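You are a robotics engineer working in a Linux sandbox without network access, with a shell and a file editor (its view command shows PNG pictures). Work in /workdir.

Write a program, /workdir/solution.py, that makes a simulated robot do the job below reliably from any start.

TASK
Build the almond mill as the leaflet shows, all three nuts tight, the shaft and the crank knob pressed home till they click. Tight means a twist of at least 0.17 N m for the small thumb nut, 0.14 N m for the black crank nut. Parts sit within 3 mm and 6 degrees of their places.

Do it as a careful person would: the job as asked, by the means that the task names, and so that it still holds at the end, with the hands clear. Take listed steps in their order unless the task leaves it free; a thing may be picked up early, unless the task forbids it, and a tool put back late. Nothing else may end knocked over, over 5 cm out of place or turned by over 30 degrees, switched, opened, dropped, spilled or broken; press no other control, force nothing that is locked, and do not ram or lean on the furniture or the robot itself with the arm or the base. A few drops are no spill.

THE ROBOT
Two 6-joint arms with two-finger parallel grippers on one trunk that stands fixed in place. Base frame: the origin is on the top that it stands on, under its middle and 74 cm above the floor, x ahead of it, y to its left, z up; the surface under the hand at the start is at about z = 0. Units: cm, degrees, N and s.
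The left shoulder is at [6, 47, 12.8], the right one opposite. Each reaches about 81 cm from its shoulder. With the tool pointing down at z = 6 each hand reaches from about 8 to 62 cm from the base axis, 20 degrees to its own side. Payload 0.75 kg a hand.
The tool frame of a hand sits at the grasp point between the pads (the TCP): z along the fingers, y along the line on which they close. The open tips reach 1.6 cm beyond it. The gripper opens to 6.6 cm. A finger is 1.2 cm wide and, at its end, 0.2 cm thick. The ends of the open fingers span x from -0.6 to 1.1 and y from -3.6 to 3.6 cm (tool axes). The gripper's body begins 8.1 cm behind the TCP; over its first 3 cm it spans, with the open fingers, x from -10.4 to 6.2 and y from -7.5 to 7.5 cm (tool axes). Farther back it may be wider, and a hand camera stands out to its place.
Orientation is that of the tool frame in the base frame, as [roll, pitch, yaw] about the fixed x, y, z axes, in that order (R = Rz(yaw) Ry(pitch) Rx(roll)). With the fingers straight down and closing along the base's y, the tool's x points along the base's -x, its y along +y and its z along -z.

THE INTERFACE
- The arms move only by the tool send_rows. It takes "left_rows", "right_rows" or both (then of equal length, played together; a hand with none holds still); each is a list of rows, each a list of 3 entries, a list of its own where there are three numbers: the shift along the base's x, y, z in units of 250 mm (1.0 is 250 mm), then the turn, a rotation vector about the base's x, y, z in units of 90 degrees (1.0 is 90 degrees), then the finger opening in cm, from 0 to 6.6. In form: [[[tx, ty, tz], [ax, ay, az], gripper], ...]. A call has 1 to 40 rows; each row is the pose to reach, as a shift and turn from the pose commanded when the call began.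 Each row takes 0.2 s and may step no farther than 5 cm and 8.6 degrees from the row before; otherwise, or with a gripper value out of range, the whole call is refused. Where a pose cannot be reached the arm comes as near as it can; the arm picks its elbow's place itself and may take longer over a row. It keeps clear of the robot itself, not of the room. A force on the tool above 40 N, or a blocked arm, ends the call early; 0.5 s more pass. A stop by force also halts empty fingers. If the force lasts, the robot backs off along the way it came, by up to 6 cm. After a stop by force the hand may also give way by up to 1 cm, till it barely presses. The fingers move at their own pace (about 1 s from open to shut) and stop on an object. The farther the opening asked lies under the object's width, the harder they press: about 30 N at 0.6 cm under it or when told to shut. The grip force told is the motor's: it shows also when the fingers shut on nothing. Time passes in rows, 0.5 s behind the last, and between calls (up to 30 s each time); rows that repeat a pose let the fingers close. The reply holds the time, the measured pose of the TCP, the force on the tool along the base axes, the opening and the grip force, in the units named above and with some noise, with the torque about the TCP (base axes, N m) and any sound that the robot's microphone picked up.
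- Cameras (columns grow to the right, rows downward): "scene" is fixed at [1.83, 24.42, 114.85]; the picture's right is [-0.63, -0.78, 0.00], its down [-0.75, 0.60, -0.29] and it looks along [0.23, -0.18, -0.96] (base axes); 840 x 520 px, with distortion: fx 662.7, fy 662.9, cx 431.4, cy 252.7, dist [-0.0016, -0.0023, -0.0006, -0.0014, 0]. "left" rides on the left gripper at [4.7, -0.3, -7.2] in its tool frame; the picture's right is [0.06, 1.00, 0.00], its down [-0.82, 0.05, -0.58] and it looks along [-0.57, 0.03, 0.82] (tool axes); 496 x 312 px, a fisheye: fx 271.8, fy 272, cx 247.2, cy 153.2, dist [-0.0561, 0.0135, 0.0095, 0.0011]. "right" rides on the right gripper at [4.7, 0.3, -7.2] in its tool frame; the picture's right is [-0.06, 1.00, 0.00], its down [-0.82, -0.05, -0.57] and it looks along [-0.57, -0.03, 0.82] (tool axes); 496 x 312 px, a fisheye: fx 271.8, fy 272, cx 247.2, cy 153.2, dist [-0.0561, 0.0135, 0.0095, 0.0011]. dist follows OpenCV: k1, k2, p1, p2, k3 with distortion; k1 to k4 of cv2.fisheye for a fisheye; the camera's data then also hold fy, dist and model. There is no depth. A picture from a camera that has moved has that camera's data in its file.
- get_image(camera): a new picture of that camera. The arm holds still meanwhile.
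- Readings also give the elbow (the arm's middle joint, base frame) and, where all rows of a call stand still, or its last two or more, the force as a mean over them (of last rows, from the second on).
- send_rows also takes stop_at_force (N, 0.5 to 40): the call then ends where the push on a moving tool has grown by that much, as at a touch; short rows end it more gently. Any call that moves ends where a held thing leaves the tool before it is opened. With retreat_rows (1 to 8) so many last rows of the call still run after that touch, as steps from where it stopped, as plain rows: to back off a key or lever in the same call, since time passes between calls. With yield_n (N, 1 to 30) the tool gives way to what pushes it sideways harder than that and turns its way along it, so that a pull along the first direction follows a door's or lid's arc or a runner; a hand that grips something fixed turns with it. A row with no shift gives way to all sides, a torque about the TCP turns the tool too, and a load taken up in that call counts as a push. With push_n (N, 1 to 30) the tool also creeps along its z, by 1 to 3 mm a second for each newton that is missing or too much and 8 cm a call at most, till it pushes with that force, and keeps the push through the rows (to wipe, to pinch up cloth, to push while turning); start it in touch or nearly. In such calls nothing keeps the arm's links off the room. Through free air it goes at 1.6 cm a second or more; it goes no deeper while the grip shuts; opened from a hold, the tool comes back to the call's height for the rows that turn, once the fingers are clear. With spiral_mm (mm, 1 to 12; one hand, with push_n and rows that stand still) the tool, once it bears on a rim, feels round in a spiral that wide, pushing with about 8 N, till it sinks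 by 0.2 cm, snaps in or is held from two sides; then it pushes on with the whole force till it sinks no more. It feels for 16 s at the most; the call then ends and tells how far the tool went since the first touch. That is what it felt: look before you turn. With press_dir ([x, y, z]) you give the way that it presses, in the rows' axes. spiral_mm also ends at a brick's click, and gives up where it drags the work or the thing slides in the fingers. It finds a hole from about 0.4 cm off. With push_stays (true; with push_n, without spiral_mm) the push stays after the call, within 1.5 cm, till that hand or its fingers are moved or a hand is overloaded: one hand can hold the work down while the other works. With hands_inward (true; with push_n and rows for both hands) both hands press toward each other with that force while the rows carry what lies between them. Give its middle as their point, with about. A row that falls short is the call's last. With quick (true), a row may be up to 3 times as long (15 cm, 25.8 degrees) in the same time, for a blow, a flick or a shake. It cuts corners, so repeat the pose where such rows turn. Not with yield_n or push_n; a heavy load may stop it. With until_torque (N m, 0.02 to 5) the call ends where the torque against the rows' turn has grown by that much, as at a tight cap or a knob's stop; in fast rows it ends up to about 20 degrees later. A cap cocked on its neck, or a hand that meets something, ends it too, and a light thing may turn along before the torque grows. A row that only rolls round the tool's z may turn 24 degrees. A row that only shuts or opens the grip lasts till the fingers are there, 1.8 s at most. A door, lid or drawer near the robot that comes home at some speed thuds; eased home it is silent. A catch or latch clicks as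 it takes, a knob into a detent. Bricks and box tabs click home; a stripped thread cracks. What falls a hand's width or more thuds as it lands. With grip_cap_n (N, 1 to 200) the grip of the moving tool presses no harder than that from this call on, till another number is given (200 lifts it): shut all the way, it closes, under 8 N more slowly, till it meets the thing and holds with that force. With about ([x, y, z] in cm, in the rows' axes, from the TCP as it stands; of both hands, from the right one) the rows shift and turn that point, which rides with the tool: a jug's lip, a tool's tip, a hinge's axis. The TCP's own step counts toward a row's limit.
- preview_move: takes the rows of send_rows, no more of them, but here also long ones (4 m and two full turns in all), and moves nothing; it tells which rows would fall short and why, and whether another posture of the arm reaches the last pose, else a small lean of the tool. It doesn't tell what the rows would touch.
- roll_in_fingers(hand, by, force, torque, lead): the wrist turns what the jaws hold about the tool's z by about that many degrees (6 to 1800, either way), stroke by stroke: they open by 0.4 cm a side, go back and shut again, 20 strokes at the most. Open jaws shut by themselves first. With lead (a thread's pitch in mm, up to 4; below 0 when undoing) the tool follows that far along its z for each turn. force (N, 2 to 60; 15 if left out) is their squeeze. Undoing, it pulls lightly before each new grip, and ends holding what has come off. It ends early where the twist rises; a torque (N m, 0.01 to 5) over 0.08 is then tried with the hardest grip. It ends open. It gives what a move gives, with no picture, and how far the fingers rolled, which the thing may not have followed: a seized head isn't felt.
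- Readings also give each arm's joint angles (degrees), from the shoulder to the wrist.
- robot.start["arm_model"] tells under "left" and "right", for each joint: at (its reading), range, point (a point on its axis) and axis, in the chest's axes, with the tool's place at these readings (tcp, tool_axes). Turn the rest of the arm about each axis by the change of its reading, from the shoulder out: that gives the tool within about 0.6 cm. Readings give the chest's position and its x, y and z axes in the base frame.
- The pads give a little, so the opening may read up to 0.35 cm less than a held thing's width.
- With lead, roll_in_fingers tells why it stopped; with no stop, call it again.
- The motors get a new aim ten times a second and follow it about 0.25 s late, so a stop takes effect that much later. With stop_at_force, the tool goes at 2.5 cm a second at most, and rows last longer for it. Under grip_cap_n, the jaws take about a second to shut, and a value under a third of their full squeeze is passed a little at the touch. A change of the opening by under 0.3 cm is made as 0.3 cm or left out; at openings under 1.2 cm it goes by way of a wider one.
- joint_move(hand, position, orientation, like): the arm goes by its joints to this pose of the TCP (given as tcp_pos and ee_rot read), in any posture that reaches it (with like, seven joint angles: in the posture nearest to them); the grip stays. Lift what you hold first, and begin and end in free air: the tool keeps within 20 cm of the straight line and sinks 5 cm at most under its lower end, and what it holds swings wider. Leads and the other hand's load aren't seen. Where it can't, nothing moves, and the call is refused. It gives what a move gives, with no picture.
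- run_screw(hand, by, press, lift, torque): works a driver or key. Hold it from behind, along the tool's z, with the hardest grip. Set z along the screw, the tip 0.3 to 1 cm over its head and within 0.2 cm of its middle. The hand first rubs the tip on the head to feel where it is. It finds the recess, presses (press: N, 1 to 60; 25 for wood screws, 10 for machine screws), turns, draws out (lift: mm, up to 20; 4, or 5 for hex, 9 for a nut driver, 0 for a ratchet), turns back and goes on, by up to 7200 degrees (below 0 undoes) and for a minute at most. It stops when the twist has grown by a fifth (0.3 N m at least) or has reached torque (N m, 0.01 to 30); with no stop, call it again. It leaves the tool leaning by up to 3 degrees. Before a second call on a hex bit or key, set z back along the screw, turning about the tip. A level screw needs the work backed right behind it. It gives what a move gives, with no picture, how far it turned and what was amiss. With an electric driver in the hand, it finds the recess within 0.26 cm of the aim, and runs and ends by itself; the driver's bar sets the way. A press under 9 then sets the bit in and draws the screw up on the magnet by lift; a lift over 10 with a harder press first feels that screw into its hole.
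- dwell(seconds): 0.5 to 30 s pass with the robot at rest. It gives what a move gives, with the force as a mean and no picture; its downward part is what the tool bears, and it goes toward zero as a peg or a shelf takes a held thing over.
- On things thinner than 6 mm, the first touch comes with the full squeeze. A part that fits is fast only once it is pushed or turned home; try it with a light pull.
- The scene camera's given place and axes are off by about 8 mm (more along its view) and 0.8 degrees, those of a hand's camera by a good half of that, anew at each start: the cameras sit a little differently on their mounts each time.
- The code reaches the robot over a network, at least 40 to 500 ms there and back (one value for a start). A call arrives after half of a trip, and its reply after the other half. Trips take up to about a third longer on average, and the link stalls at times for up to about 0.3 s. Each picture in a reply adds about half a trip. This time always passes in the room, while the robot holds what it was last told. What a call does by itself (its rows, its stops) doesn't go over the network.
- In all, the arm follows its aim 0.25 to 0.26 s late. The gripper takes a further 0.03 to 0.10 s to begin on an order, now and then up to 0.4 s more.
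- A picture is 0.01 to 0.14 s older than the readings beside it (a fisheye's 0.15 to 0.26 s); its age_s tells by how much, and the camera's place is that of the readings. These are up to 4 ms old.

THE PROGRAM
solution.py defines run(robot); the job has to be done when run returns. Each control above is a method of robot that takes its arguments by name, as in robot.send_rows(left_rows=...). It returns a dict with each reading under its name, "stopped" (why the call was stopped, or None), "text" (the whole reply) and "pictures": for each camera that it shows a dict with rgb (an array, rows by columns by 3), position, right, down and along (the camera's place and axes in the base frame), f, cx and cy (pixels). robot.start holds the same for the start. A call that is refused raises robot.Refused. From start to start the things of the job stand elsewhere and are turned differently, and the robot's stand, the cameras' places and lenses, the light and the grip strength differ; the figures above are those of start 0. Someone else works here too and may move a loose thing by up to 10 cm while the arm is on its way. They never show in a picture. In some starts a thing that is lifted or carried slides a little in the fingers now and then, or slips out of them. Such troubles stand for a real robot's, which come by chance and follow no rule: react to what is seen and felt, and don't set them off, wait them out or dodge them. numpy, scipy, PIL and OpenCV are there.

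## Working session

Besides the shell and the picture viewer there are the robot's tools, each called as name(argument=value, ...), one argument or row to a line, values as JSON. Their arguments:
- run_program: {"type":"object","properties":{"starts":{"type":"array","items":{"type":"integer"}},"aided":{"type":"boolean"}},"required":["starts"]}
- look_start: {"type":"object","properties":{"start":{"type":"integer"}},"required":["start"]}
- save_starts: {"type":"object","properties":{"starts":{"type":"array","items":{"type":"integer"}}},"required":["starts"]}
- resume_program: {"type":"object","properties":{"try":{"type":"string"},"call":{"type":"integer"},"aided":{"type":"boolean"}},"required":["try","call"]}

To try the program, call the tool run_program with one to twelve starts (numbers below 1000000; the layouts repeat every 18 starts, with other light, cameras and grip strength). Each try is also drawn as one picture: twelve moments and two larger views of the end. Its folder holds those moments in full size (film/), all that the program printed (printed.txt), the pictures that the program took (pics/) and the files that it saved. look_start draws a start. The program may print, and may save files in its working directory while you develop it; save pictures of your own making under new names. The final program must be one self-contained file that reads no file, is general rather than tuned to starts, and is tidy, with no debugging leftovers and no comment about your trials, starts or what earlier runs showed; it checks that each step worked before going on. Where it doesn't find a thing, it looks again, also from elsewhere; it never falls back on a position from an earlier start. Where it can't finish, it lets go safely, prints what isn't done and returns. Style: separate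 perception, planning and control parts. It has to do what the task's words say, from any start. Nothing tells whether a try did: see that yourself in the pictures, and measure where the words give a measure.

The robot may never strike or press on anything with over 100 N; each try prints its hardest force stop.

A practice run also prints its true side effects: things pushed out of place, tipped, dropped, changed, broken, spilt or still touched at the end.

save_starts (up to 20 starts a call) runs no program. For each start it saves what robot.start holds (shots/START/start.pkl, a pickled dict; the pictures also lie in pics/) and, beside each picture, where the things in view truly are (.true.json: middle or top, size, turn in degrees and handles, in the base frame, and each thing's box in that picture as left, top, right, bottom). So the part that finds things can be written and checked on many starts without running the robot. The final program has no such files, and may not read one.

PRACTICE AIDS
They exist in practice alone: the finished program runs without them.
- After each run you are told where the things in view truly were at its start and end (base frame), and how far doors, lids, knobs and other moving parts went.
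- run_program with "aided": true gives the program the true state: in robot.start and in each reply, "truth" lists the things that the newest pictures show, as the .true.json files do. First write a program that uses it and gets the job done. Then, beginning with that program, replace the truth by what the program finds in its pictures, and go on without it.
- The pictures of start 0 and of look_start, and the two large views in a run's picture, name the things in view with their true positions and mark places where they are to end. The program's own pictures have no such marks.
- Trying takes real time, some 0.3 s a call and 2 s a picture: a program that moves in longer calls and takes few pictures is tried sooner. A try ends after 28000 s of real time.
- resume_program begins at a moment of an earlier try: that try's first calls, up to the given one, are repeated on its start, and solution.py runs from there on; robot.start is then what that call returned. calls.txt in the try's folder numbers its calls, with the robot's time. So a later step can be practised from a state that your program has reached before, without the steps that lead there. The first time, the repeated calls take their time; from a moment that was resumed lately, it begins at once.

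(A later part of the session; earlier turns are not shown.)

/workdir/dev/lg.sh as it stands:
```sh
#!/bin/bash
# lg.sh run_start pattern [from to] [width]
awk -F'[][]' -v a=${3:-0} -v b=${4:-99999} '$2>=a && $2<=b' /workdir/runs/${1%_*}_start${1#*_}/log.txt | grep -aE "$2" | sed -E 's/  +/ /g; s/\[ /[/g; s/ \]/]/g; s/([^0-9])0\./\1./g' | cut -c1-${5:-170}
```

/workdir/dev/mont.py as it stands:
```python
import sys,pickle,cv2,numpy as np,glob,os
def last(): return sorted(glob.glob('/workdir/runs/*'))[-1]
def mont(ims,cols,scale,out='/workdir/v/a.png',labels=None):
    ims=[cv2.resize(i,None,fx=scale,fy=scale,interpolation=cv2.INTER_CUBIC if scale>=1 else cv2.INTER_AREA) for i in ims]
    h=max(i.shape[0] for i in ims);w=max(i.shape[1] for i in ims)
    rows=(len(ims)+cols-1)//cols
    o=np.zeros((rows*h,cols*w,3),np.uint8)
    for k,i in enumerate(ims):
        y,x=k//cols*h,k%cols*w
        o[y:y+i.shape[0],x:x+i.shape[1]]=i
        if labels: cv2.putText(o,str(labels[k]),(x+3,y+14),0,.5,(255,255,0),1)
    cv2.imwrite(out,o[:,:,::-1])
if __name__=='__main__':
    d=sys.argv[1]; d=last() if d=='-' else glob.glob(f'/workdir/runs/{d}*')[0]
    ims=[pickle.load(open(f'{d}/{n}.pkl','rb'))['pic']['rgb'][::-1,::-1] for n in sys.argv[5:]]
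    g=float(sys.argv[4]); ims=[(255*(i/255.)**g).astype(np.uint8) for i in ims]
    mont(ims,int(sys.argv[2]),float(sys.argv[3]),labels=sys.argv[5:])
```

```bash
cd /workdir/dev; cat src/20_view.py; cat vm.py load.py
```

```text
# ======================================================================================
# PERCEPTION
# ======================================================================================

EDGE_BINS = 8


@dataclass
class Calibration:
    """How an arm's joints and its camera truly sit, against what is read."""

    kinematics: Kinematics = None
    joints: np.ndarray = field(default_factory=lambda: np.zeros(6))
    mount: np.ndarray = field(default_factory=lambda: np.zeros(6))

    def correction(self, angles):
        """The pose that takes the tool from where it is read to where it is."""
        if self.kinematics is None:
            return np.eye(4)
        forward = self.kinematics.forward
        return forward(angles + self.joints) @ inverse(forward(angles))


class View:
    """A picture, with the camera's place and, for a hand camera, the hand's state."""

    def __init__(self, picture, calibration, angles=None, read_tool=None, opening=None):
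        self.rgb = picture["rgb"]
        self.size = np.array(self.rgb.shape[1::-1])
        self.focal = np.array([picture["f"], picture.get("fy", picture["f"])])
        self.centre = np.array([picture["cx"], picture["cy"]])
        self.distortion = np.array(picture.get("dist", np.zeros(5)), float)
        self.fisheye = picture.get("model") == "fisheye"
        axes = np.array([picture[name] for name in ("right", "down", "along")]).T
        place = picture["position"]
        if read_tool is not None:
            place = apply(read_tool, calibration.kinematics.camera)
        self.read_pose = make_pose(place, Rotation.from_matrix(axes).as_matrix())
        self.angles, self.read_tool, self.opening = angles, read_tool, opening
        self.calibrate(calibration)

    def calibrate(self, calibration):
        correction = calibration.correction(self.angles)
        self.pose = correction @ self.read_pose @ twist(calibration.mount)
        self.eye = self.pose[:3, 3]
        self.tool = None if self.read_tool is None else correction @ self.read_tool

    def project(self, points):
        local = (points - self.eye) @ self.pose[:3, :3]
        k = self.distortion
        if self.fisheye:
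            radius = np.maximum(norm(local[..., :2]), 1e-9)
            angle = np.arctan2(radius, local[..., 2])
            scale = angle * np.polyval([*k[::-1], 1], angle ** 2) / radius
            return local[..., :2] * scale[..., None] * self.focal + self.centre
        flat = local[..., :2] / np.maximum(local[..., 2:], 1e-3)
        square = (flat ** 2).sum(-1, keepdims=True)
        skew = 2 * (flat * k[[3, 2]]).sum(-1, keepdims=True)
        flat = flat * (1 + k[0] * square + k[1] * square ** 2 + skew) + square * k[[3, 2]]
        return flat * self.focal + self.centre

    def local_rays(self, pixels):
        flat = ((np.asarray(pixels, float) - self.centre) / self.focal).reshape(-1, 1, 2)
        lens = cv2.fisheye if self.fisheye else cv2
        flat = lens.undistortPoints(flat, np.eye(3), self.distortion).reshape(-1, 2)
        return unit(np.c_[flat, np.ones(len(flat))])

    def rays(self, pixels):
        return self.local_rays(pixels) @ self.pose[:3, :3].T

    def on_level(self, pixels, z):
        rays = self.rays(pixels)
        return self.eye + rays * ((z - self.eye[2]) / np.minimum(rays[:, 2:], -1e-3))

    def scale(self, point):
        """Pixels for each cm at that point."""
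        return self.focal[0] / norm(point - self.eye)

    def behind_fingers(self, points, margin=0.08):
        hidden = np.zeros(len(points), bool)
        if self.tool is None:
            return hidden
        local = apply(inverse(self.tool), np.vstack([self.eye, points]))
        for side, planes in itertools.product((-1, 1), FINGER_HULLS):
            mirrored = local * (1, side, 1) - (0, self.opening / 2, 0)
            heights = mirrored @ planes[:, :3].T + planes[:, 3] - margin
            slope = heights[1:] - heights[0] + 1e-12
            share = -heights[0] / slope
            enter = np.where(slope < 0, share, 0).max(1)
            leave = np.where(slope > 0, share, 1).min(1)
            hidden |= np.maximum(enter, 0) < np.minimum(leave, 1)
        return hidden

    def shows(self, points, margin=0.08):
        pixels = self.project(points)
        inside = ((pixels > 3) & (pixels < self.size - 4)).all(1)
        return inside & ~self.behind_fingers(points, margin)

    @cached_property
    def clear(self):
        """Mask of the pixels that the fingers leave free."""
        columns, rows = np.meshgrid(*(np.arange(1.5, n, 4) for n in self.size))
        points = self.eye + 30 * self.rays(np.c_[columns.ravel(), rows.ravel()])
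        free = ~self.behind_fingers(points, 0.15).reshape(rows.shape)
        return cv2.resize(free.astype(np.float32), tuple(self.size)) > 0.9

    def covered_by(self, things):
        """Mask of the pixels within the things' convex outlines."""
        mask = np.zeros(self.size[::-1], np.uint8)
        for shape, pose in (thing.body for thing in things):
            points = apply(pose, shape.edges(apply(inverse(pose), self.eye), 0.5)[0])
            points = points[unit(points - self.eye) @ self.pose[:3, 2] > 0.3]
            if len(points):
                cv2.fillConvexPoly(mask, cv2.convexHull(self.project(points).astype(np.int32)), 1)
        return mask > 0

    @cached_property
    def tones(self):
        """Log brightness and two log colour contrasts."""
        smooth = cv2.GaussianBlur(self.rgb.astype(np.float32), (0, 0), 0.7)
        red, green, blue = np.moveaxis(np.log(smooth + 20), 2, 0)
        return np.dstack([(red + green + blue) / 3, red - green, (red + green) / 2 - blue])

    @cached_property
    def table_tones(self):
        samples = self.tones[self.clear][::7]
        return np.median(samples[samples[:, 0] > np.percentile(samples[:, 0], 25)], axis=0)

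    @cached_property
    def gradients(self):
        return [cv2.Scharr(self.tones, cv2.CV_32F, *order) / 32 for order in ((1, 0), (0, 1))]

    @cached_property
    def faint(self):
        """The edge strength that is hardly told from the picture's grain."""
        strength = np.sqrt(sum((g ** 2).sum(2) for g in self.gradients))
        return max(0.012, 3.0 * float(np.percentile(strength[self.clear], 35)))

    @cached_property
    def edge_maps(self):
        """For each direction across an edge, how surely one runs through or by each pixel."""
        gx, gy = self.gradients
        total = (gx ** 2 + gy ** 2).sum(2) + 1e-9
        maps = []
        for angle in np.arange(EDGE_BINS) * np.pi / EDGE_BINS:
            c, s = float(np.cos(angle)), float(np.sin(angle))
            power = ((c * gx + s * gy) ** 2).sum(2)
            line = np.zeros((5, 5), np.uint8)
            dx, dy = round(2 * c), round(2 * s)
            cv2.line(line, (2 - dx, 2 - dy), (2 + dx, 2 + dy), 1)
            crest = power / (cv2.dilate(power, line) + 1e-9)
            sharp = (np.sqrt(power) - np.sqrt(cv2.erode(power, line))) ** 2
            sure = sharp / (sharp + self.faint ** 2 / 2) * crest ** 2 * (power / total) ** 3
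            maps.append(np.maximum(sure, 0.7 * cv2.dilate(sure, np.ones((3, 3), np.uint8))))
        return np.array(maps)

    def edges_across(self, pixels, normals, reach):
        """Offsets along each normal at which edges cross it, and how sure each is."""
        steps = np.arange(-reach - 1, reach + 1.1, 0.5)
        spots = (pixels[:, None] + normals[:, None] * steps[:, None]).astype(np.float32)
        along = (normals[:, None, ::-1] * (1, -1)).astype(np.float32)
        slope = sum(cv2.remap(g, spots + along * k, None, cv2.INTER_CUBIC) * n[:, None, None]
                    for g, n in zip(self.gradients, normals.T) for k in (-1, 0, 1))
        strength = norm(slope) / 3
        steepness = strength * np.exp(cv2.remap(self.tones, spots, None, cv2.INTER_CUBIC)[..., 0])
        before, here, after = steepness[:, :-2], steepness[:, 1:-1], steepness[:, 2:]
        peak = (here >= before) & (here > after)
        between = (before - after) / np.minimum(before - 2 * here + after, -1e-9) / 4
        sure = strength ** 2 / (strength ** 2 + (1.5 * self.faint) ** 2)
        return steps[1:-1] + between * peak, sure[:, 1:-1] * peak


@dataclass
class Outline:
    """The edges of a shape that a view shows: in the shape's axes and in the picture."""

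    points: np.ndarray
    pixels: np.ndarray
    normals: np.ndarray

    @cached_property
    def weights(self):
        """Points count the more, the fewer others run their way."""
        rarity = (np.abs(self.normals @ self.normals.T) > 0.85).sum(1) ** -0.6
        return rarity * len(rarity) / max(rarity.sum(), 1e-9)


def outline(view, shape, pose, others=(), spacing=3.0):
    """The edges in sight; others are (shape, pose) pairs that may stand before them."""
    eye = apply(inverse(pose), view.eye)
    points, directions = shape.edges(eye, spacing / view.scale(apply(pose, shape.middle)))
    placed = apply(pose, points)
    keep = np.flatnonzero(view.shows(placed))
    for body, place in ((shape, pose), *others):
        back = inverse(place)
        keep = keep[~body.hides(apply(back, placed[keep]), apply(back, view.eye))]
    pixels = view.project(placed[keep])
    along = unit(view.project(apply(pose, points[keep] + 0.01 * directions[keep])) - pixels)
    return Outline(points[keep], pixels, along[:, ::-1] * (1, -1))


def edge_support(view, edges, moves):
    """The share of an outline that lies on edges, for each move (moves x points x 2)."""
    angles = np.arctan2(edges.normals[:, 1], edges.normals[:, 0])
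    bins = np.rint(angles / np.pi * EDGE_BINS).astype(int) % EDGE_BINS
    spots = np.clip(np.rint(edges.pixels + moves), 0, view.size - 1).astype(np.int32)
    return view.edge_maps[bins, spots[..., 1], spots[..., 0]] @ edges.weights / (len(bins) + 8)


def pixel_motion(view, edges, pose, pivot):
    """How each outline point moves in the picture with the six motions about a pivot."""
    local = apply(inverse(pivot) @ pose, edges.points)
    moved = [apply(pivot @ twist(step), local) for step in np.eye(6) * 1e-3]
    return (view.project(np.array(moved)) - edges.pixels) / 1e-3


@dataclass
class Fit:
    """A pose found in pictures: the share of its edges seen there, and their number."""

    pose: np.ndarray
    support: float
    count: int


def refine(views, shape, pose, freedom, others=(), pivot=None, reach=4.0, carried=False):
    """Draws a shape onto the nearest edges of the views.

    freedom: how far the pose may be off, along and about the axes of the pivot, which is given
    in the shape's axes. A carried shape's pose is given in the tool's axes.
    """
    pivot = np.eye(4) if pivot is None else pivot
    stiffness = 1 / np.maximum(np.array(freedom, float), 1e-4) ** 2
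    total, support, count = np.zeros(6), 0.0, 0
    for widths in ((reach / 2, reach / 3, reach / 4), (1.0, 0.8, 0.7), (0.7, 0.6, 0.6)):
        rows = []
        for view in views:
            placed = view.tool @ pose if carried else pose
            edges = outline(view, shape, placed, others)
            if len(edges.points):
                motion = pixel_motion(view, edges, placed, placed @ pivot)
                rows.append(((motion * edges.normals).sum(2).T, edges.weights,
                             *view.edges_across(edges.pixels, edges.normals, np.ceil(reach))))
        if not rows:
            return Fit(pose, 0.0, 0)
        slopes, weights, offsets, sure = map(np.concatenate, zip(*rows))
        step = np.zeros(6)
        for width in np.repeat(widths, 3):
            belief = sure * np.exp(-0.5 * ((offsets - (slopes @ step)[:, None]) / width) ** 2)
            seen = belief.sum(1)
            aim = (belief * offsets).sum(1) / (seen + 1e-9)
            weighted = slopes.T * (seen / (seen + 0.25))
            step = np.linalg.solve(weighted @ slopes + np.diag(stiffness),
                                   weighted @ aim - stiffness * total)
        pose = pose @ pivot @ twist(step) @ inverse(pivot)
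        total += step
        near = np.abs(offsets - (slopes @ step)[:, None]) < 1.1
        count = len(slopes)
        support = float((sure * near).max(1) @ weights / (count + 8))
    return Fit(pose, support, count)


def search(views, shape, poses, offsets, others=(), carried=False, keep=1):
    """The best few of the poses, each shifted by its best offset, with their support."""
    found = []
    for pose in poses:
        support, weight = np.zeros(len(offsets)), 1e-9
        for view in views:
            frame = view.tool if carried else np.eye(4)
            edges = outline(view, shape, frame @ pose, others, spacing=4.0)
            if len(edges.points):
                pivot = frame @ shift(*pose[:3, 3])
                moves = np.tensordot(offsets, pixel_motion(view, edges, frame @ pose, pivot)[:3], 1)
                support += edge_support(view, edges, moves) * len(edges.points)
                weight += len(edges.points)
        for _ in range(keep):
            best = support.argmax()
            found.append((support[best] / weight, shift(*offsets[best]) @ pose))
            support[norm(offsets - offsets[best]) < 0.25] = 0
    return sorted(found, key=lambda entry: -entry[0])[:keep]


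def offsets_within(step, x=0.0, y=0.0, z=0.0):
    axes = [np.arange(-round(reach / step), round(reach / step) + 1) * step for reach in (x, y, z)]
    return np.array(np.meshgrid(*axes)).reshape(3, -1).T


def locate(views, shape, pose, within, turn=0.0, others=(), lift=0.03, lean=0.05):
    """Finds a standing shape within some cm and some degrees of a pose."""
    step = 1.5 / max(view.scale(pose[:3, 3]) for view in views)
    count = int(np.ceil(np.radians(turn) * shape.radius / step / 2.5))
    poses = [pose @ turn_z(yaw) for yaw in np.linspace(-turn, turn, 2 * count + 1)]
    found = search(views, shape, poses, offsets_within(step, within, within), others, keep=2)
    freedom = (1, 1, lift, lean, lean, 5 if turn else 0)
    fits = [refine(views, shape, guess, freedom, others) for _, guess in found]
    return max(fits, key=lambda fit: fit.support - 0.04 * flat_distance(fit.pose, pose))


from load import *
def marks(run):
    f=open(rundir(run)+'/marks.pkl','rb');M=[]
    try:
        while 1: M.append(pickle.load(f))
    except EOFError: return M
if __name__=='__main__':
    # vm.py run:n,n,.. [z=1.5] [cols=2] [crop=idx] [raw=1]
    o=dict(a.split('=') for a in sys.argv[1:] if '=' in a);ims=[]
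    for a in sys.argv[1:]:
        if '=' in a: continue
        run,ns=a.split(':');M=marks(run)
        for n in map(int,ns.split(',')):
            v=view(run,n);it=[(KINDS[k].shape,p) for m,k,p in M if m==n]
            kw=dict(crop=int(o['crop']),size=int(o.get('size',500)),pad=int(o.get('pad',20))) if 'crop' in o else dict(z=float(o.get('z',1.5)))
            im=np.ascontiguousarray(overlay(v,it,draw='raw' not in o,**kw));cv2.putText(im,f'{run[4:]}:{n}',(4,14),0,.45,(255,255,0),1);ims.append(im)
    mont(ims,int(o.get('cols',2)),1)
import os
os.environ.setdefault('OMP_NUM_THREADS','1')
import glob,pickle,sys,time,json
exec(compile(''.join(open(f).read() for f in sorted(glob.glob('/workdir/dev/src/*.py'))),'/workdir/dev/all.py','exec'))
open('/workdir/dev/all.py','w').write(''.join(open(f).read() for f in sorted(glob.glob('/workdir/dev/src/*.py'))))
from mont import mont
np.set_printoptions(precision=2,suppress=True,linewidth=170)
ST=pickle.load(open('/workdir/shots/0/start.pkl','rb'))
KIN={h:Kinematics(ST['arm_model'][h],np.array([0,0,12.8])) for h in HANDS}
def rundir(d): return sorted(glob.glob('/workdir/runs/*'))[-1] if d=='-' else glob.glob(f'/workdir/runs/{d}_*')[0]
def oldview(run,name,cal=None):
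    d=pickle.load(open(f'{rundir(run)}/{name}.pkl','rb'));h=d['cam']
    if h=='scene': return View(d['pic'],Calibration())
    q=KIN[h].angles(d[h+'_joint angles'])
    v=View(d['pic'],cal[h] if cal else Calibration(KIN[h]),q,make_pose(d[h+'_tcp_pos'],KIN[h].forward(q)[:3,:3]),d[h+'_gripper_width']);v.hand=h;v.name=name
    return v
def overlay(v,items,z=3,crop=None,gamma=.6,others=(),pad=12,size=None,draw=True):
    im=(255*(v.rgb/255.)**gamma).astype(np.uint8);P=[]
    for sh,T in items: P.append(outline(v,sh,T,[o for o in list(items)+list(others) if o[1] is not T],spacing=3).pixels)
    x0=y0=0
    if crop is not None:
        a=v.project(apply(items[crop][1],items[crop][0].hull));c=(a.min(0)+a.max(0))/2;r=min((a.max(0)-a.min(0)).max()/2+pad,156)
        x0,y0=np.clip(c-r,0,v.size-2*r).astype(int);im=im[y0:y0+int(2*r),x0:x0+int(2*r)]
        if size: z=size/im.shape[0]
    im=cv2.resize(im,None,fx=z,fy=z,interpolation=cv2.INTER_CUBIC)
    for p,col in zip(P if draw else [],itertools.cycle([(255,0,0),(0,255,255),(255,0,255),(0,0,255)])):
        for u in p: cv2.circle(im,tuple(np.rint(((u-(x0,y0)+.5)*z-.5)*8).astype(int).tolist()),5,col,-1,cv2.LINE_AA,3)
    return im[::-1,::-1] if v.fisheye else im
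def view(run,n):
    pic,j,m,sg,a,tr=pickle.load(open(f'{rundir(run)}/v{n}.pkl','rb'))
    h=None if sg is None else 'left' if sg<0 else 'right'
    v=View(pic,Calibration(KIN.get(h),j,m),*a);v.truth=tr;v.hand=h;v.n=n;return v
def views(run): return [view(run,n) for n in sorted(int(os.path.basename(f)[1:-4]) for f in glob.glob(rundir(run)+'/v*.pkl'))]
def rundir(d): return sorted(glob.glob('/workdir/runs/*'))[-1] if d=='-' else f'/workdir/runs/{d}' if '_' in d else glob.glob(f'/workdir/runs/{d}_*')[0]
KINDS={k.name:k for k in list(globals().values()) if isinstance(k,Kind)}
def true_pose(t):
    k=KINDS[t['name']];return upright(t['centre'],t['yaw'])@shift(*-(np.array((0,-.8,2.35)) if k is DRAWER else k.shape.middle))
def truths(V):
    D={(t['name'],tuple(t['centre'])):t for v in V for t in v.truth if t['name'] in KINDS};out=[]
    for t in D.values():
        P=true_pose(t);k=KINDS[t['name']];P[2,3]=.4 if k in(PANEL,SHAFT) else 0;out.append(Thing(k,P))
    return out
def survey(run):
    V=views(run);cal={h:Calibration(KIN[h],*c) for h,c in pickle.load(open(rundir(run)+'/cal.pkl','rb')).items()}
    for v in V:
        if v.hand: v.calibrate(cal[v.hand])
    return V,cal
def dots(im,u,col=(255,0,0),z=1,r=1):
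    im=np.ascontiguousarray(im)
    for p in u: cv2.circle(im,tuple(np.rint(((p+.5)*z-.5)*8).astype(int).tolist()),int(8*r),col,-1,cv2.LINE_AA,3)
    return im
```

```bash
cd /workdir/dev; python3 vm.py 026_start19:85,98,101,119 026_start21:102,120 026_start38:106,124 z=1.6 cols=2
```

```text
Traceback (most recent call last):
  File "/workdir/dev/vm.py", line 14, in <module>
    v=view(run,n);it=[(KINDS[k].shape,p) for m,k,p in M if m==n]
  File "/workdir/dev/load.py", line 30, in view
    pic,j,m,sg,a,tr=pickle.load(open(f'{rundir(run)}/v{n}.pkl','rb'))
                                ~~~~^^^^^^^^^^^^^^^^^^^^^^^^^^^^^^^^
FileNotFoundError: [Errno 2] No such file or directory: '/workdir/runs/026_start38/v124.pkl'
```

View /workdir/v/a.png

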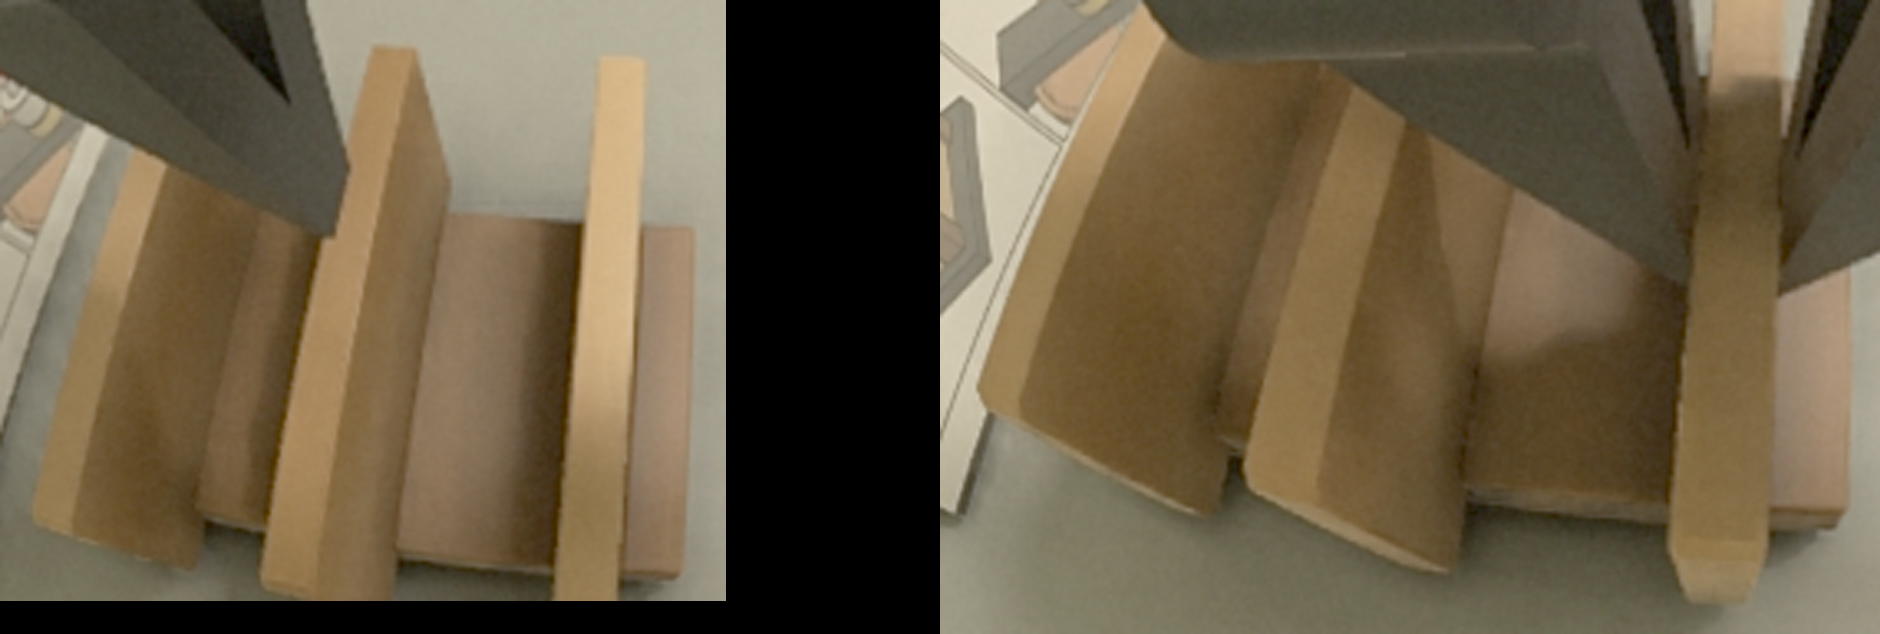

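```bash
cd /workdir/dev; python3 vm.py 026_start19:85,98,101,119 026_start21:102,120 z=1.6 cols=2
```

```text
(no output)
```

View /workdir/v/a.png

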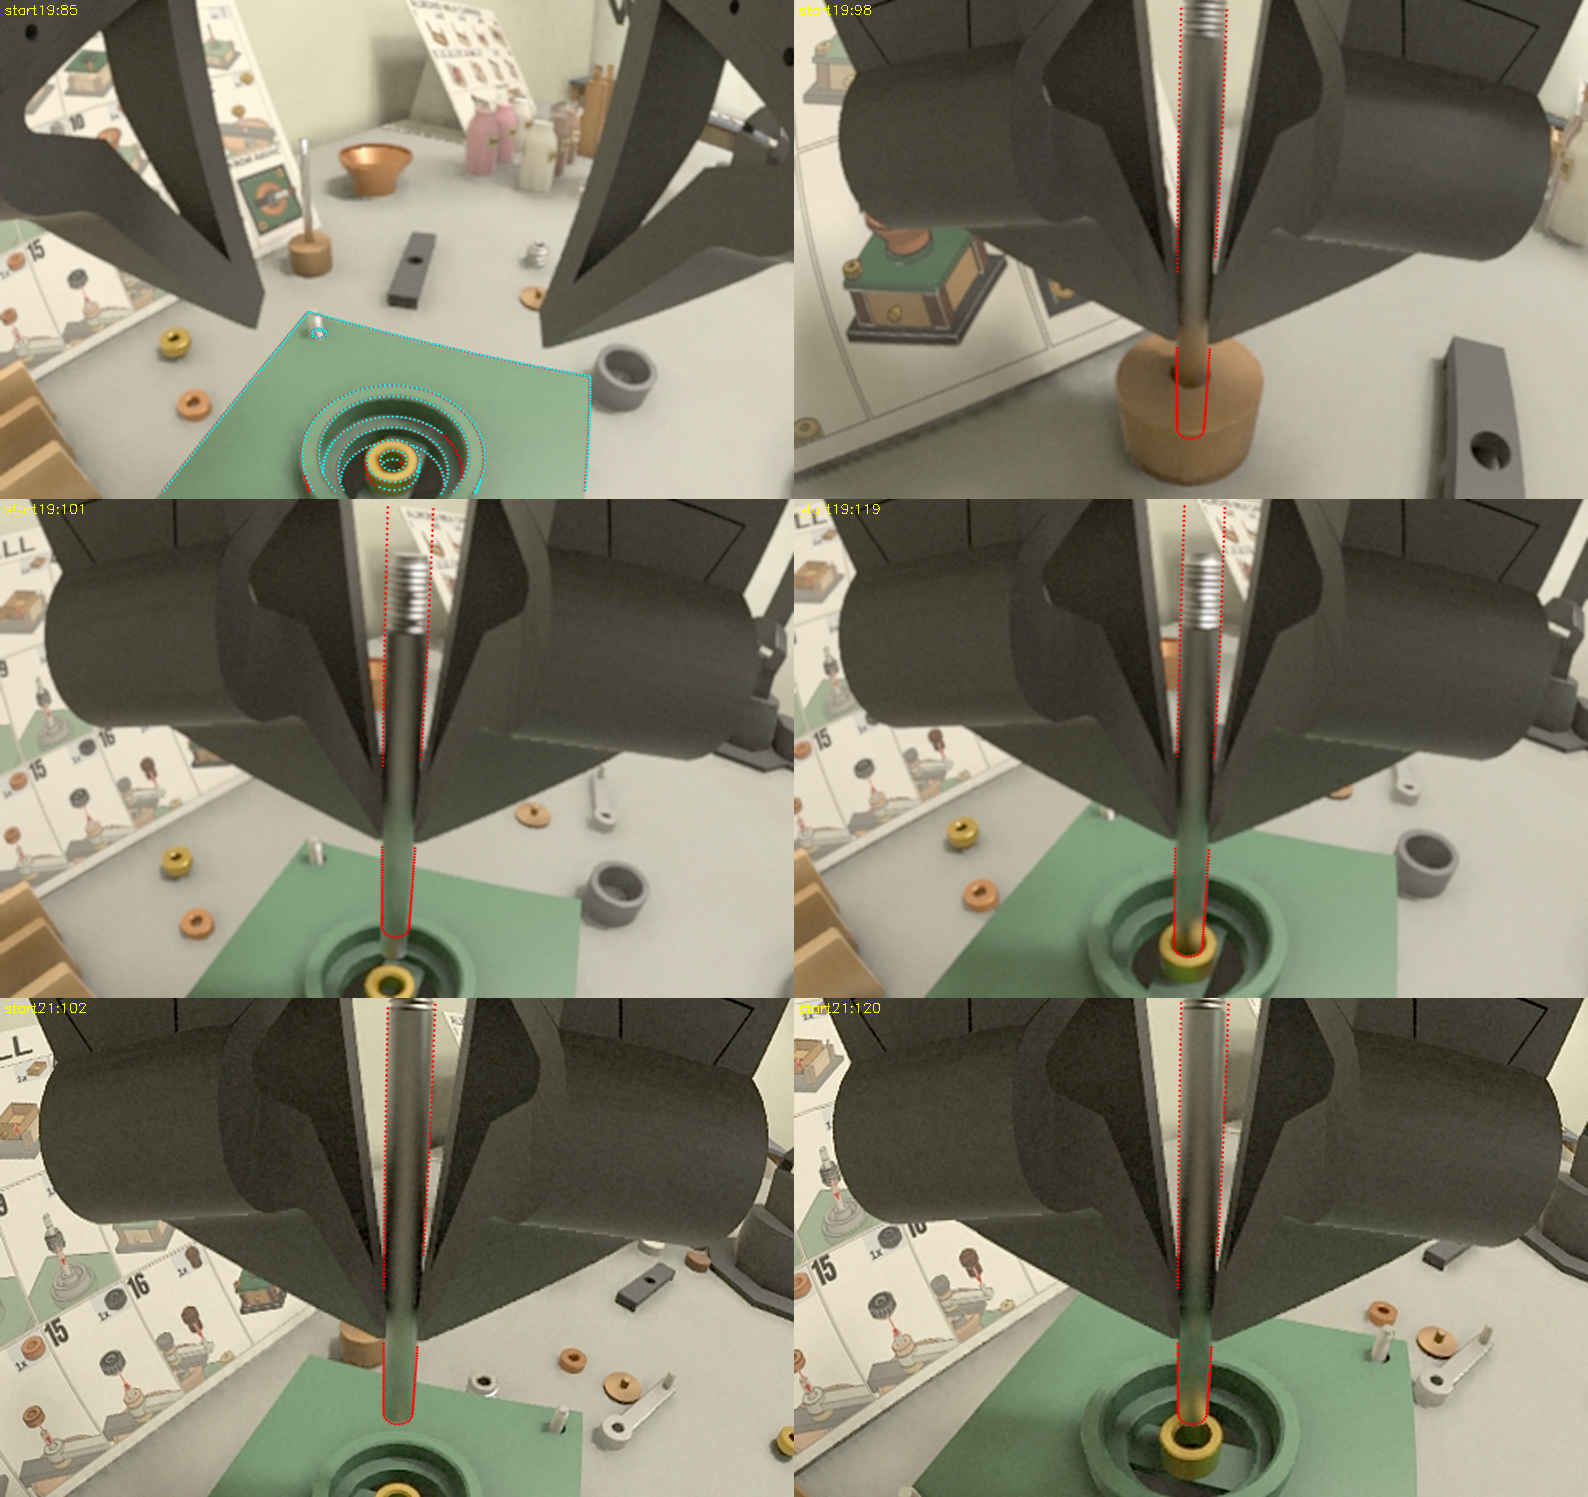

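```bash
cd /workdir/dev; ./lg.sh 026_38 ' go |TAP' 252 291 150 | head -60; ./lg.sh 026_38 ' go |TAP' 674 690 150 | head -30
```

```text
[252] go 3.50 lag -.25 miss [.1 .03 -.21] dq [-.03 -.03 .53 -. -.37 .18] F [-.2 1.1 -5.4]
[255] go 5.90 lag .06 miss [-.01 -.13 .05] dq [.07 .23 -.47 .11 .25 .02] F [8.6 -11.1 2.2]
[256] go 5.55 lag -.21 miss [-.05 .04 .03] dq [. .05 .33 -.16 -.32 -.03] F [4.6 -5.8 1.5]
[257] go 5.20 lag .10 miss [-. .04 -.07] dq [-.02 -.3 .28 -.06 -.27 .05] F [-.5 -.6 -.5]
[258] go 4.65 lag .28 miss [.03 -.02 .04] dq [-.01 -.41 .09 .1 -.14 -.05] F [-1.2 3.2 -1.2]
[258] TAP 0 False h .03 [.03 -.02 .04]
[259] go 5.23 lag .01 miss [-.01 -.04 -.05] dq [-.01 .11 -.19 .08 .12 .06] F [.6 -1.4 -5.3]
[260] go 4.68 lag .19 miss [.07 -.08 -.06] dq [.04 -.35 .19 .19 -.24 .1] F [.2 -.1 .2]
[260] TAP 1 False h -.03 [.03 -.05 -.06]
[261] go 5.17 lag -.01 miss [-.01 .05 -.07] dq [-.05 .14 -.21 -.02 .27 .03] F [.2 1.1 -4.7]
[262] go 4.62 lag .18 miss [-.01 -.11 -.04] dq [.06 -.35 .19 .09 -.44 .11] F [3.3 -3.7 2.4]
[262] TAP 2 False h -.10 [. -.18 -.04]
[263] go 5.10 lag .20 miss [-. .04 -.05] dq [-.05 -.01 -.36 .02 .37 .01] F [-.1 .8 -5.1]
[264] go 4.55 lag .52 miss [-.05 -.06 -.06] dq [.01 -.36 -.43 .01 .12 .07] F [2.8 -.8 2.2]
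[264] TAP 3 False h .17 [. .01 -.06]
[265] go 5.37 lag .01 miss [-.08 -.05 -.06] dq [-.03 .01 -.04 .05 -.21 .03] F [3.9 -4.3 -1.1]
[266] go 4.82 lag .31 miss [.01 -.02 -.07] dq [.06 -.44 .11 -.07 -.22 .13] F [1.9 -1.9 2.1]
[266] TAP 4 False h .23 [-.09 -.04 -.07]
[267] go 5.43 lag -.00 miss [-. .02 -.07] dq [-.06 -.14 .22 .07 -.22 .02] F [-.1 -1.8 -4.]
[268] go 4.88 lag .34 miss [.05 .04 -.04] dq [.01 -.29 -.2 -.04 .27 .05] F [-3.6 4.6 -2.9]
[268] TAP 5 False h .32 [.14 -.02 -.04]
[269] go 5.52 lag -.09 miss [-.01 -.04 -.03] dq [-.01 .17 -.09 .1 .05 .03] F [1.5 -1.4 -4.5]
[270] go 4.97 lag .15 miss [-.01 -.14 -.06] dq [.02 -.16 -.04 .23 -.25 .09] F [3.5 -4.2 2.6]
[271] go 4.87 lag .04 miss [.14 .03 -.07] dq [-. -.06 .02 .16 .29 .08] F [-5.2 7.2 -4.5]
[272] go 4.66 lag .25 miss [.05 -.05 -.07] dq [.01 -.23 -.12 .15 .08 .09] F [-.2 1. .5]
[272] TAP 6 False h .00 [.02 .07 -.07]
[274] go 5.90 lag -.04 miss [-.03 -.04 -.06] dq [-.03 .02 .04 .1 -.15 .03] F [. .7 -6.3]
[275] go 5.55 lag .29 miss [-.01 -.03 -.06] dq [.06 -.19 -.27 -.07 .12 .12] F [1.9 -3.4 2.2]
[276] go 5.20 lag .32 miss [-.01 .05 -.07] dq [-.04 -.45 .1 -.05 -.14 .03] F [.9 -.1 1.5]
[277] go 5.82 lag -.25 miss [.13 .06 -.05] dq [. .03 .43 .08 -.03 .06] F [-.9 2.5 -4.7]
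[278] go 5.27 lag .07 miss [.05 .07 -.06] dq [-.01 -.29 .32 -.07 -.15 .04] F [.3 -1.3 2.3]
[279] go 5.08 lag -.13 miss [.11 .01 -.04] dq [.01 .11 .07 .11 .22 .06] F [-1.2 2.7 -.7]
[280] go 4.71 lag -.06 miss [-.04 -.04 -.05] dq [-. .03 .06 .04 -.19 .05] F [-1.1 1.1 -.6]
[281] go 4.40 lag -.04 miss [-.04 -.02 -.06] dq [.02 . .07 -.07 -.18 .07] F [-.9 .8 1.2]
[281] TAP 7 True h -.54 [-.11 -.13 -.06]
[283] go 3.46 lag .17 miss [-. -. -.06] dq [.02 .09 -.47 -.05 .46 .08] F [2.4 -2.4 1.6]
[284] go 3.28 lag .21 miss [-.03 -. -.03] dq [-.02 .05 -.48 -.01 .41 .01] F [1.4 -2.3 1.1]
[285] go 3.14 lag .24 miss [-.04 -. .09] dq [-.02 .09 -.6 -.02 .53 -.1] F [2.2 -1.7 1.]
[286] go 3.03 lag -.16 miss [.13 .06 .38] dq [.02 .14 .08 .04 .29 -.37] F [-.7 -.1 -1.4]
[287] go 1.98 lag .02 miss [-.03 -.06 .08] dq [. .05 -.12 .07 -.02 -.08] F [3.2 -3.4 2.]
[288] go 1.10 lag -.08 miss [-.02 -.01 .04] dq [.03 -.05 .23 -.07 -.31 -.01] F [1.8 -2.3 1.1]
[289] go .30 lag .02 miss [-.01 -.03 .02] dq [.03 -.05 .03 -.01 -.09 .01] F [-.5 1.2 1.2]
[290] go -.03 lag .06 miss [-.01 -.04 .01] dq [.02 . -.12 .02 .04 .01] F [3.4 -2.9 4.8]
[291] go -.32 lag .35 miss [-. -.03 .01] dq [.01 -.15 -.44 .03 .46 .] F [5. -4.8 10.2]
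[675] go 2.55 lag -.30 miss [-.09 .03 .3] dq [.01 .64 -.46 -. .3 -.37] F [9. -12.3 4.3]
[676] go 2.20 lag -.55 miss [-.01 -.03 -.03] dq [.02 .38 .38 .02 -.23 .1] F [7.3 -8. 4.3]
[677] go 1.85 lag -.20 miss [.02 -.03 -.03] dq [-.02 -.05 .42 .08 -.29 .07] F [6.8 -8.2 3.1]
[678] go 1.20 lag .32 miss [.12 -.03 -.04] dq [. -.49 .14 -.07 .08 .03] F [-3.1 4. -1.1]
[678] TAP 0 False h -.03 [.12 -.03 -.04]
[679] go 1.82 lag .44 miss [.03 .03 -.09] dq [-.02 -.38 -.19 -.05 .13 .05] F [1.8 -1.5 -3.7]
[680] go 1.17 lag .70 miss [-.02 .01 .08] dq [.03 -.77 -.05 -.06 -.16 -.02] F [3. -3.8 3.7]
[680] TAP 1 False h .32 [-.06 .04 .08]
[681] go 2.17 lag .71 miss [-.01 .02 -.01] dq [-.07 -.76 .04 .11 -.26 .02] F [4. -5.3 -.1]
[682] go 1.52 lag .80 miss [.06 -.05 .06] dq [.04 -1.24 .52 -.05 -.5 .09] F [-.3 .3 2.8]
[682] TAP 2 False h .77 [.07 -.13 .06]
[683] go 2.62 lag .48 miss [.01 . -.13] dq [-.04 -.41 -.16 .06 .05 .09] F [-.1 1. -4.9]
[684] go 1.97 lag .98 miss [-.06 -.07 -.07] dq [.04 -.8 -.47 .13 .13 .11] F [. .4 1.4]
[684] TAP 3 False h 1.40 [-.01 -. -.07]
[685] go 3.25 lag .81 miss [.1 .09 -.39] dq [-.01 -.77 -.09 -.29 -.02 .37] F [-6.9 10.7 -5.6]
[686] go 2.60 lag .62 miss [-.02 .03 .17] dq [-.05 -.59 -.07 .06 -.18 -.18] F [8.5 -11. 4.7]
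[686] TAP 4 False h 1.67 [-.12 .01 .17]
[687] go 3.52 lag .77 miss [.14 -.08 -.2] dq [.04 -.99 .3 -.07 -.14 .27] F [-6. 8.7 -3.9]
[688] go 2.87 lag .55 miss [.07 -.06 .01] dq [-.03 -.99 .65 .12 -.57 .09] F [7.9 -12. 4.8]
[688] TAP 5 False h 1.87 [.16 -.12 .01]
[689] go 3.72 lag .81 miss [.09 . .02] dq [.02 -1.04 .31 -.15 -.37 .06] F [-6.1 9.5 -4.8]
[690] go 3.07 lag .90 miss [.02 . .18] dq [-.01 -.81 -.18 -.03 -.05 -.17] F [6.8 -9.4 4.6]
[690] TAP 6 False h 2.42 [-.01 .12 .18]
```

```bash
cd /workdir/dev; cat src/15_arm.py; ./lg.sh 026_38 'send' 674 684 200 | head -12
```

```text
class Kinematics:
    """One arm's geometry. Its six angles: waist, shoulder, elbow, roll, pitch and twist."""

    def __init__(self, model, chest):
        points, at = np.array(model["point"]), model["at"]
        self.sign = float(np.sign(model["axis"][0][2]))
        self.shoulder = points[1] + chest
        upper = points[3] - points[1]
        self.upper, self.fore = norm(upper), norm(points[5] - points[3])
        self.hand = norm(np.array(model["tcp"]) - points[5])
        outward = turn_z(self.sign * at[0])[:3, 0]
        self.crook = heading((upper[2], upper @ outward)) - at[1]
        self.limits = np.array(model["range"])[[0, 1, 3, 4, 5, 6]]
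        self.camera = np.array([4.75, 0.3 * self.sign, -7.15])

    def angles(self, readings):
        sign = self.sign
        return np.array(readings)[[0, 1, 3, 4, 5, 6]] * (sign, 1, 1, sign, 1, sign)

    def elbow(self, angles):
        lean = turn_z(angles[0]) @ turn_y(angles[1] + self.crook)
        return self.shoulder + lean[:3, 2] * self.upper

    def overhang(self, angles):
        """How far the upper arm stands out sideways beyond its shoulder."""
        waist, lean = np.radians(angles[:2])
        return (np.sign(self.shoulder[1]) * self.upper * np.sin(lean) * np.sin(waist)
                + 4.6 * abs(np.cos(waist)) + 1.5 * abs(np.sin(waist)))

    def wrist(self, pose):
        """The way from the shoulder to the wrist for a tool pose."""
        return pose[:3, 3] - pose[:3, 2] * self.hand - self.shoulder

    def forward(self, angles):
        forearm = turn_z(angles[0]) @ turn_y(angles[1] + angles[2]) @ shift(z=self.fore)
        wrist = turn_z(angles[3]) @ turn_y(angles[4]) @ turn_z(angles[5])
        return shift(*self.elbow(angles)) @ forearm @ wrist @ shift(z=self.hand)

    def solve(self, pose):
        """The angles for a tool pose, elbow up and wrist bent down; None out of reach."""
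        wrist = self.wrist(pose)
        span, a, b = norm(wrist), self.upper, self.fore
        if not 5 < span < a + b:
            return None
        waist, lean = heading(wrist), heading((wrist[2], norm(wrist[:2])))
        upper = lean - np.degrees(np.arccos((a * a + span * span - b * b) / (2 * a * span)))
        fore = lean + np.degrees(np.arccos((b * b + span * span - a * a) / (2 * b * span)))
        rest = (turn_z(waist) @ turn_y(fore))[:3, :3].T @ pose[:3, :3]
        return np.array([waist, upper - self.crook, fore - upper + self.crook,
                         heading(rest[:, 2]), tilt_of(rest), heading((-rest[2, 0], rest[2, 1]))])


# One finger in the tool's axes, with y counted outward from its pad: its blade, its root,
# and the three edges that its own camera sees against the background.
FINGER_BLADE = [(-0.3, 0, 1.6), (0.82, 0, 1.6), (-0.3, 0.17, 1.6), (0.82, 0.17, 1.6),
                (-2.35, 0.6, -4.2), (-2.35, 2.6, -4.2), (2.2, 0.65, -4.2), (2.0, 2.6, -4.2),
                (1.65, 2.05, -2.5)]
FINGER_ROOT = [(x, y, z) for y in (0.65, 2.62)
               for x, z in ((2.1, -3.9), (2.6, -4.45), (2.7, -5.2), (2.2, -7.0), (-2.2, -7.0),
                            (-2.6, -5.0), (-2.35, -4.0))]
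FINGER_EDGES = [((1.61, 2.01, -2.5), (0.79, 0.17, 1.6)), ((0.79, 0.01, 1.6), (-0.16, 0, 1.6)),
                ((-0.16, 0, 1.6), (-2.31, 0.6, -4.2))]
FINGER_HULLS = [ConvexHull(points).equations for points in (FINGER_BLADE, FINGER_ROOT)]
PAD = np.array([0.2, 0.0, 1.0])
WIDEST = 6.6

# The hand behind the fingers as boxes (x, y and z ranges): rail, motor, and the two cameras.
HAND_BOXES = [((-2.6, 2.3), (-7.5, 7.5), (-11.3, -8.1)), ((-3.4, 2.0), (-2.2, 2.2), (-21, -12)),
              ((2.8, 6.2), (-1.2, 1.2), (-9.0, -6.9)), ((-10.6, -3.4), (-2.3, 2.3), (-13, -9.6))]


def _grid(box, step):
    axes = [np.linspace(low, high, int(np.ceil((high - low) / step)) + 1) for low, high in box]
    return np.array(list(itertools.product(*axes)))


HAND_POINTS = np.vstack([_grid(box, 1.8) for box in HAND_BOXES])
FINGER_POINTS = np.vstack([np.linspace(FINGER_BLADE[tip], FINGER_BLADE[root], 6)
                           for tip, root in ((0, 4), (1, 6), (2, 5), (3, 7))] + [FINGER_ROOT])


def both_fingers(points, opening):
    """Points of one finger as those of both, in the tool's axes."""
    points = np.array(points, float) + (0, opening / 2, 0)
    return np.concatenate([points, points * (1, -1, 1)])


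[675] . send l 4 t 988.4 [34.43, 2.76, 21.03] F [9.0, -12.3, 4.3] Tz .05 w 2.66 28.7
[676] . send l 3 t 989.5 [34.4, 2.84, 20.43] F [7.3, -8.0, 4.3] Tz -.04 w 2.66 27.6
[677] . send l 3 t 990.7 [34.37, 2.86, 20.43] F [6.8, -8.2, 3.1] Tz -.07 w 2.66 27.9
[678] . send l 3 t 991.9 [34.3, 2.9, 20.29] F [-3.1, 4.0, -1.1] Tz .09 w 2.66 28.0
[679] . send l 3 t 993.1 [34.32, 2.84, 21.04] F [1.8, -1.5, -3.7] Tz -.08 w 2.66 27.7
[680] . send l 3 t 994.2 [34.39, 2.79, 20.65] F [3.0, -3.8, 3.7] Tz -.01 w 2.66 27.9
[681] . send l 3 t 995.4 [34.34, 2.82, 21.66] F [4.0, -5.3, -.1] Tz -.14 w 2.66 28.4
[682] . send l 3 t 996.6 [34.34, 3.0, 21.11] F [-.3, .3, 2.8] Tz .0 w 2.66 28.1
[683] . send l 3 t 997.8 [34.34, 2.93, 21.89] F [-.1, 1.0, -4.9] Tz -.04 w 2.66 27.8
[684] . send l 3 t 998.9 [34.34, 2.87, 21.74] F [.0, .4, 1.4] Tz -.05 w 2.66 27.7
```

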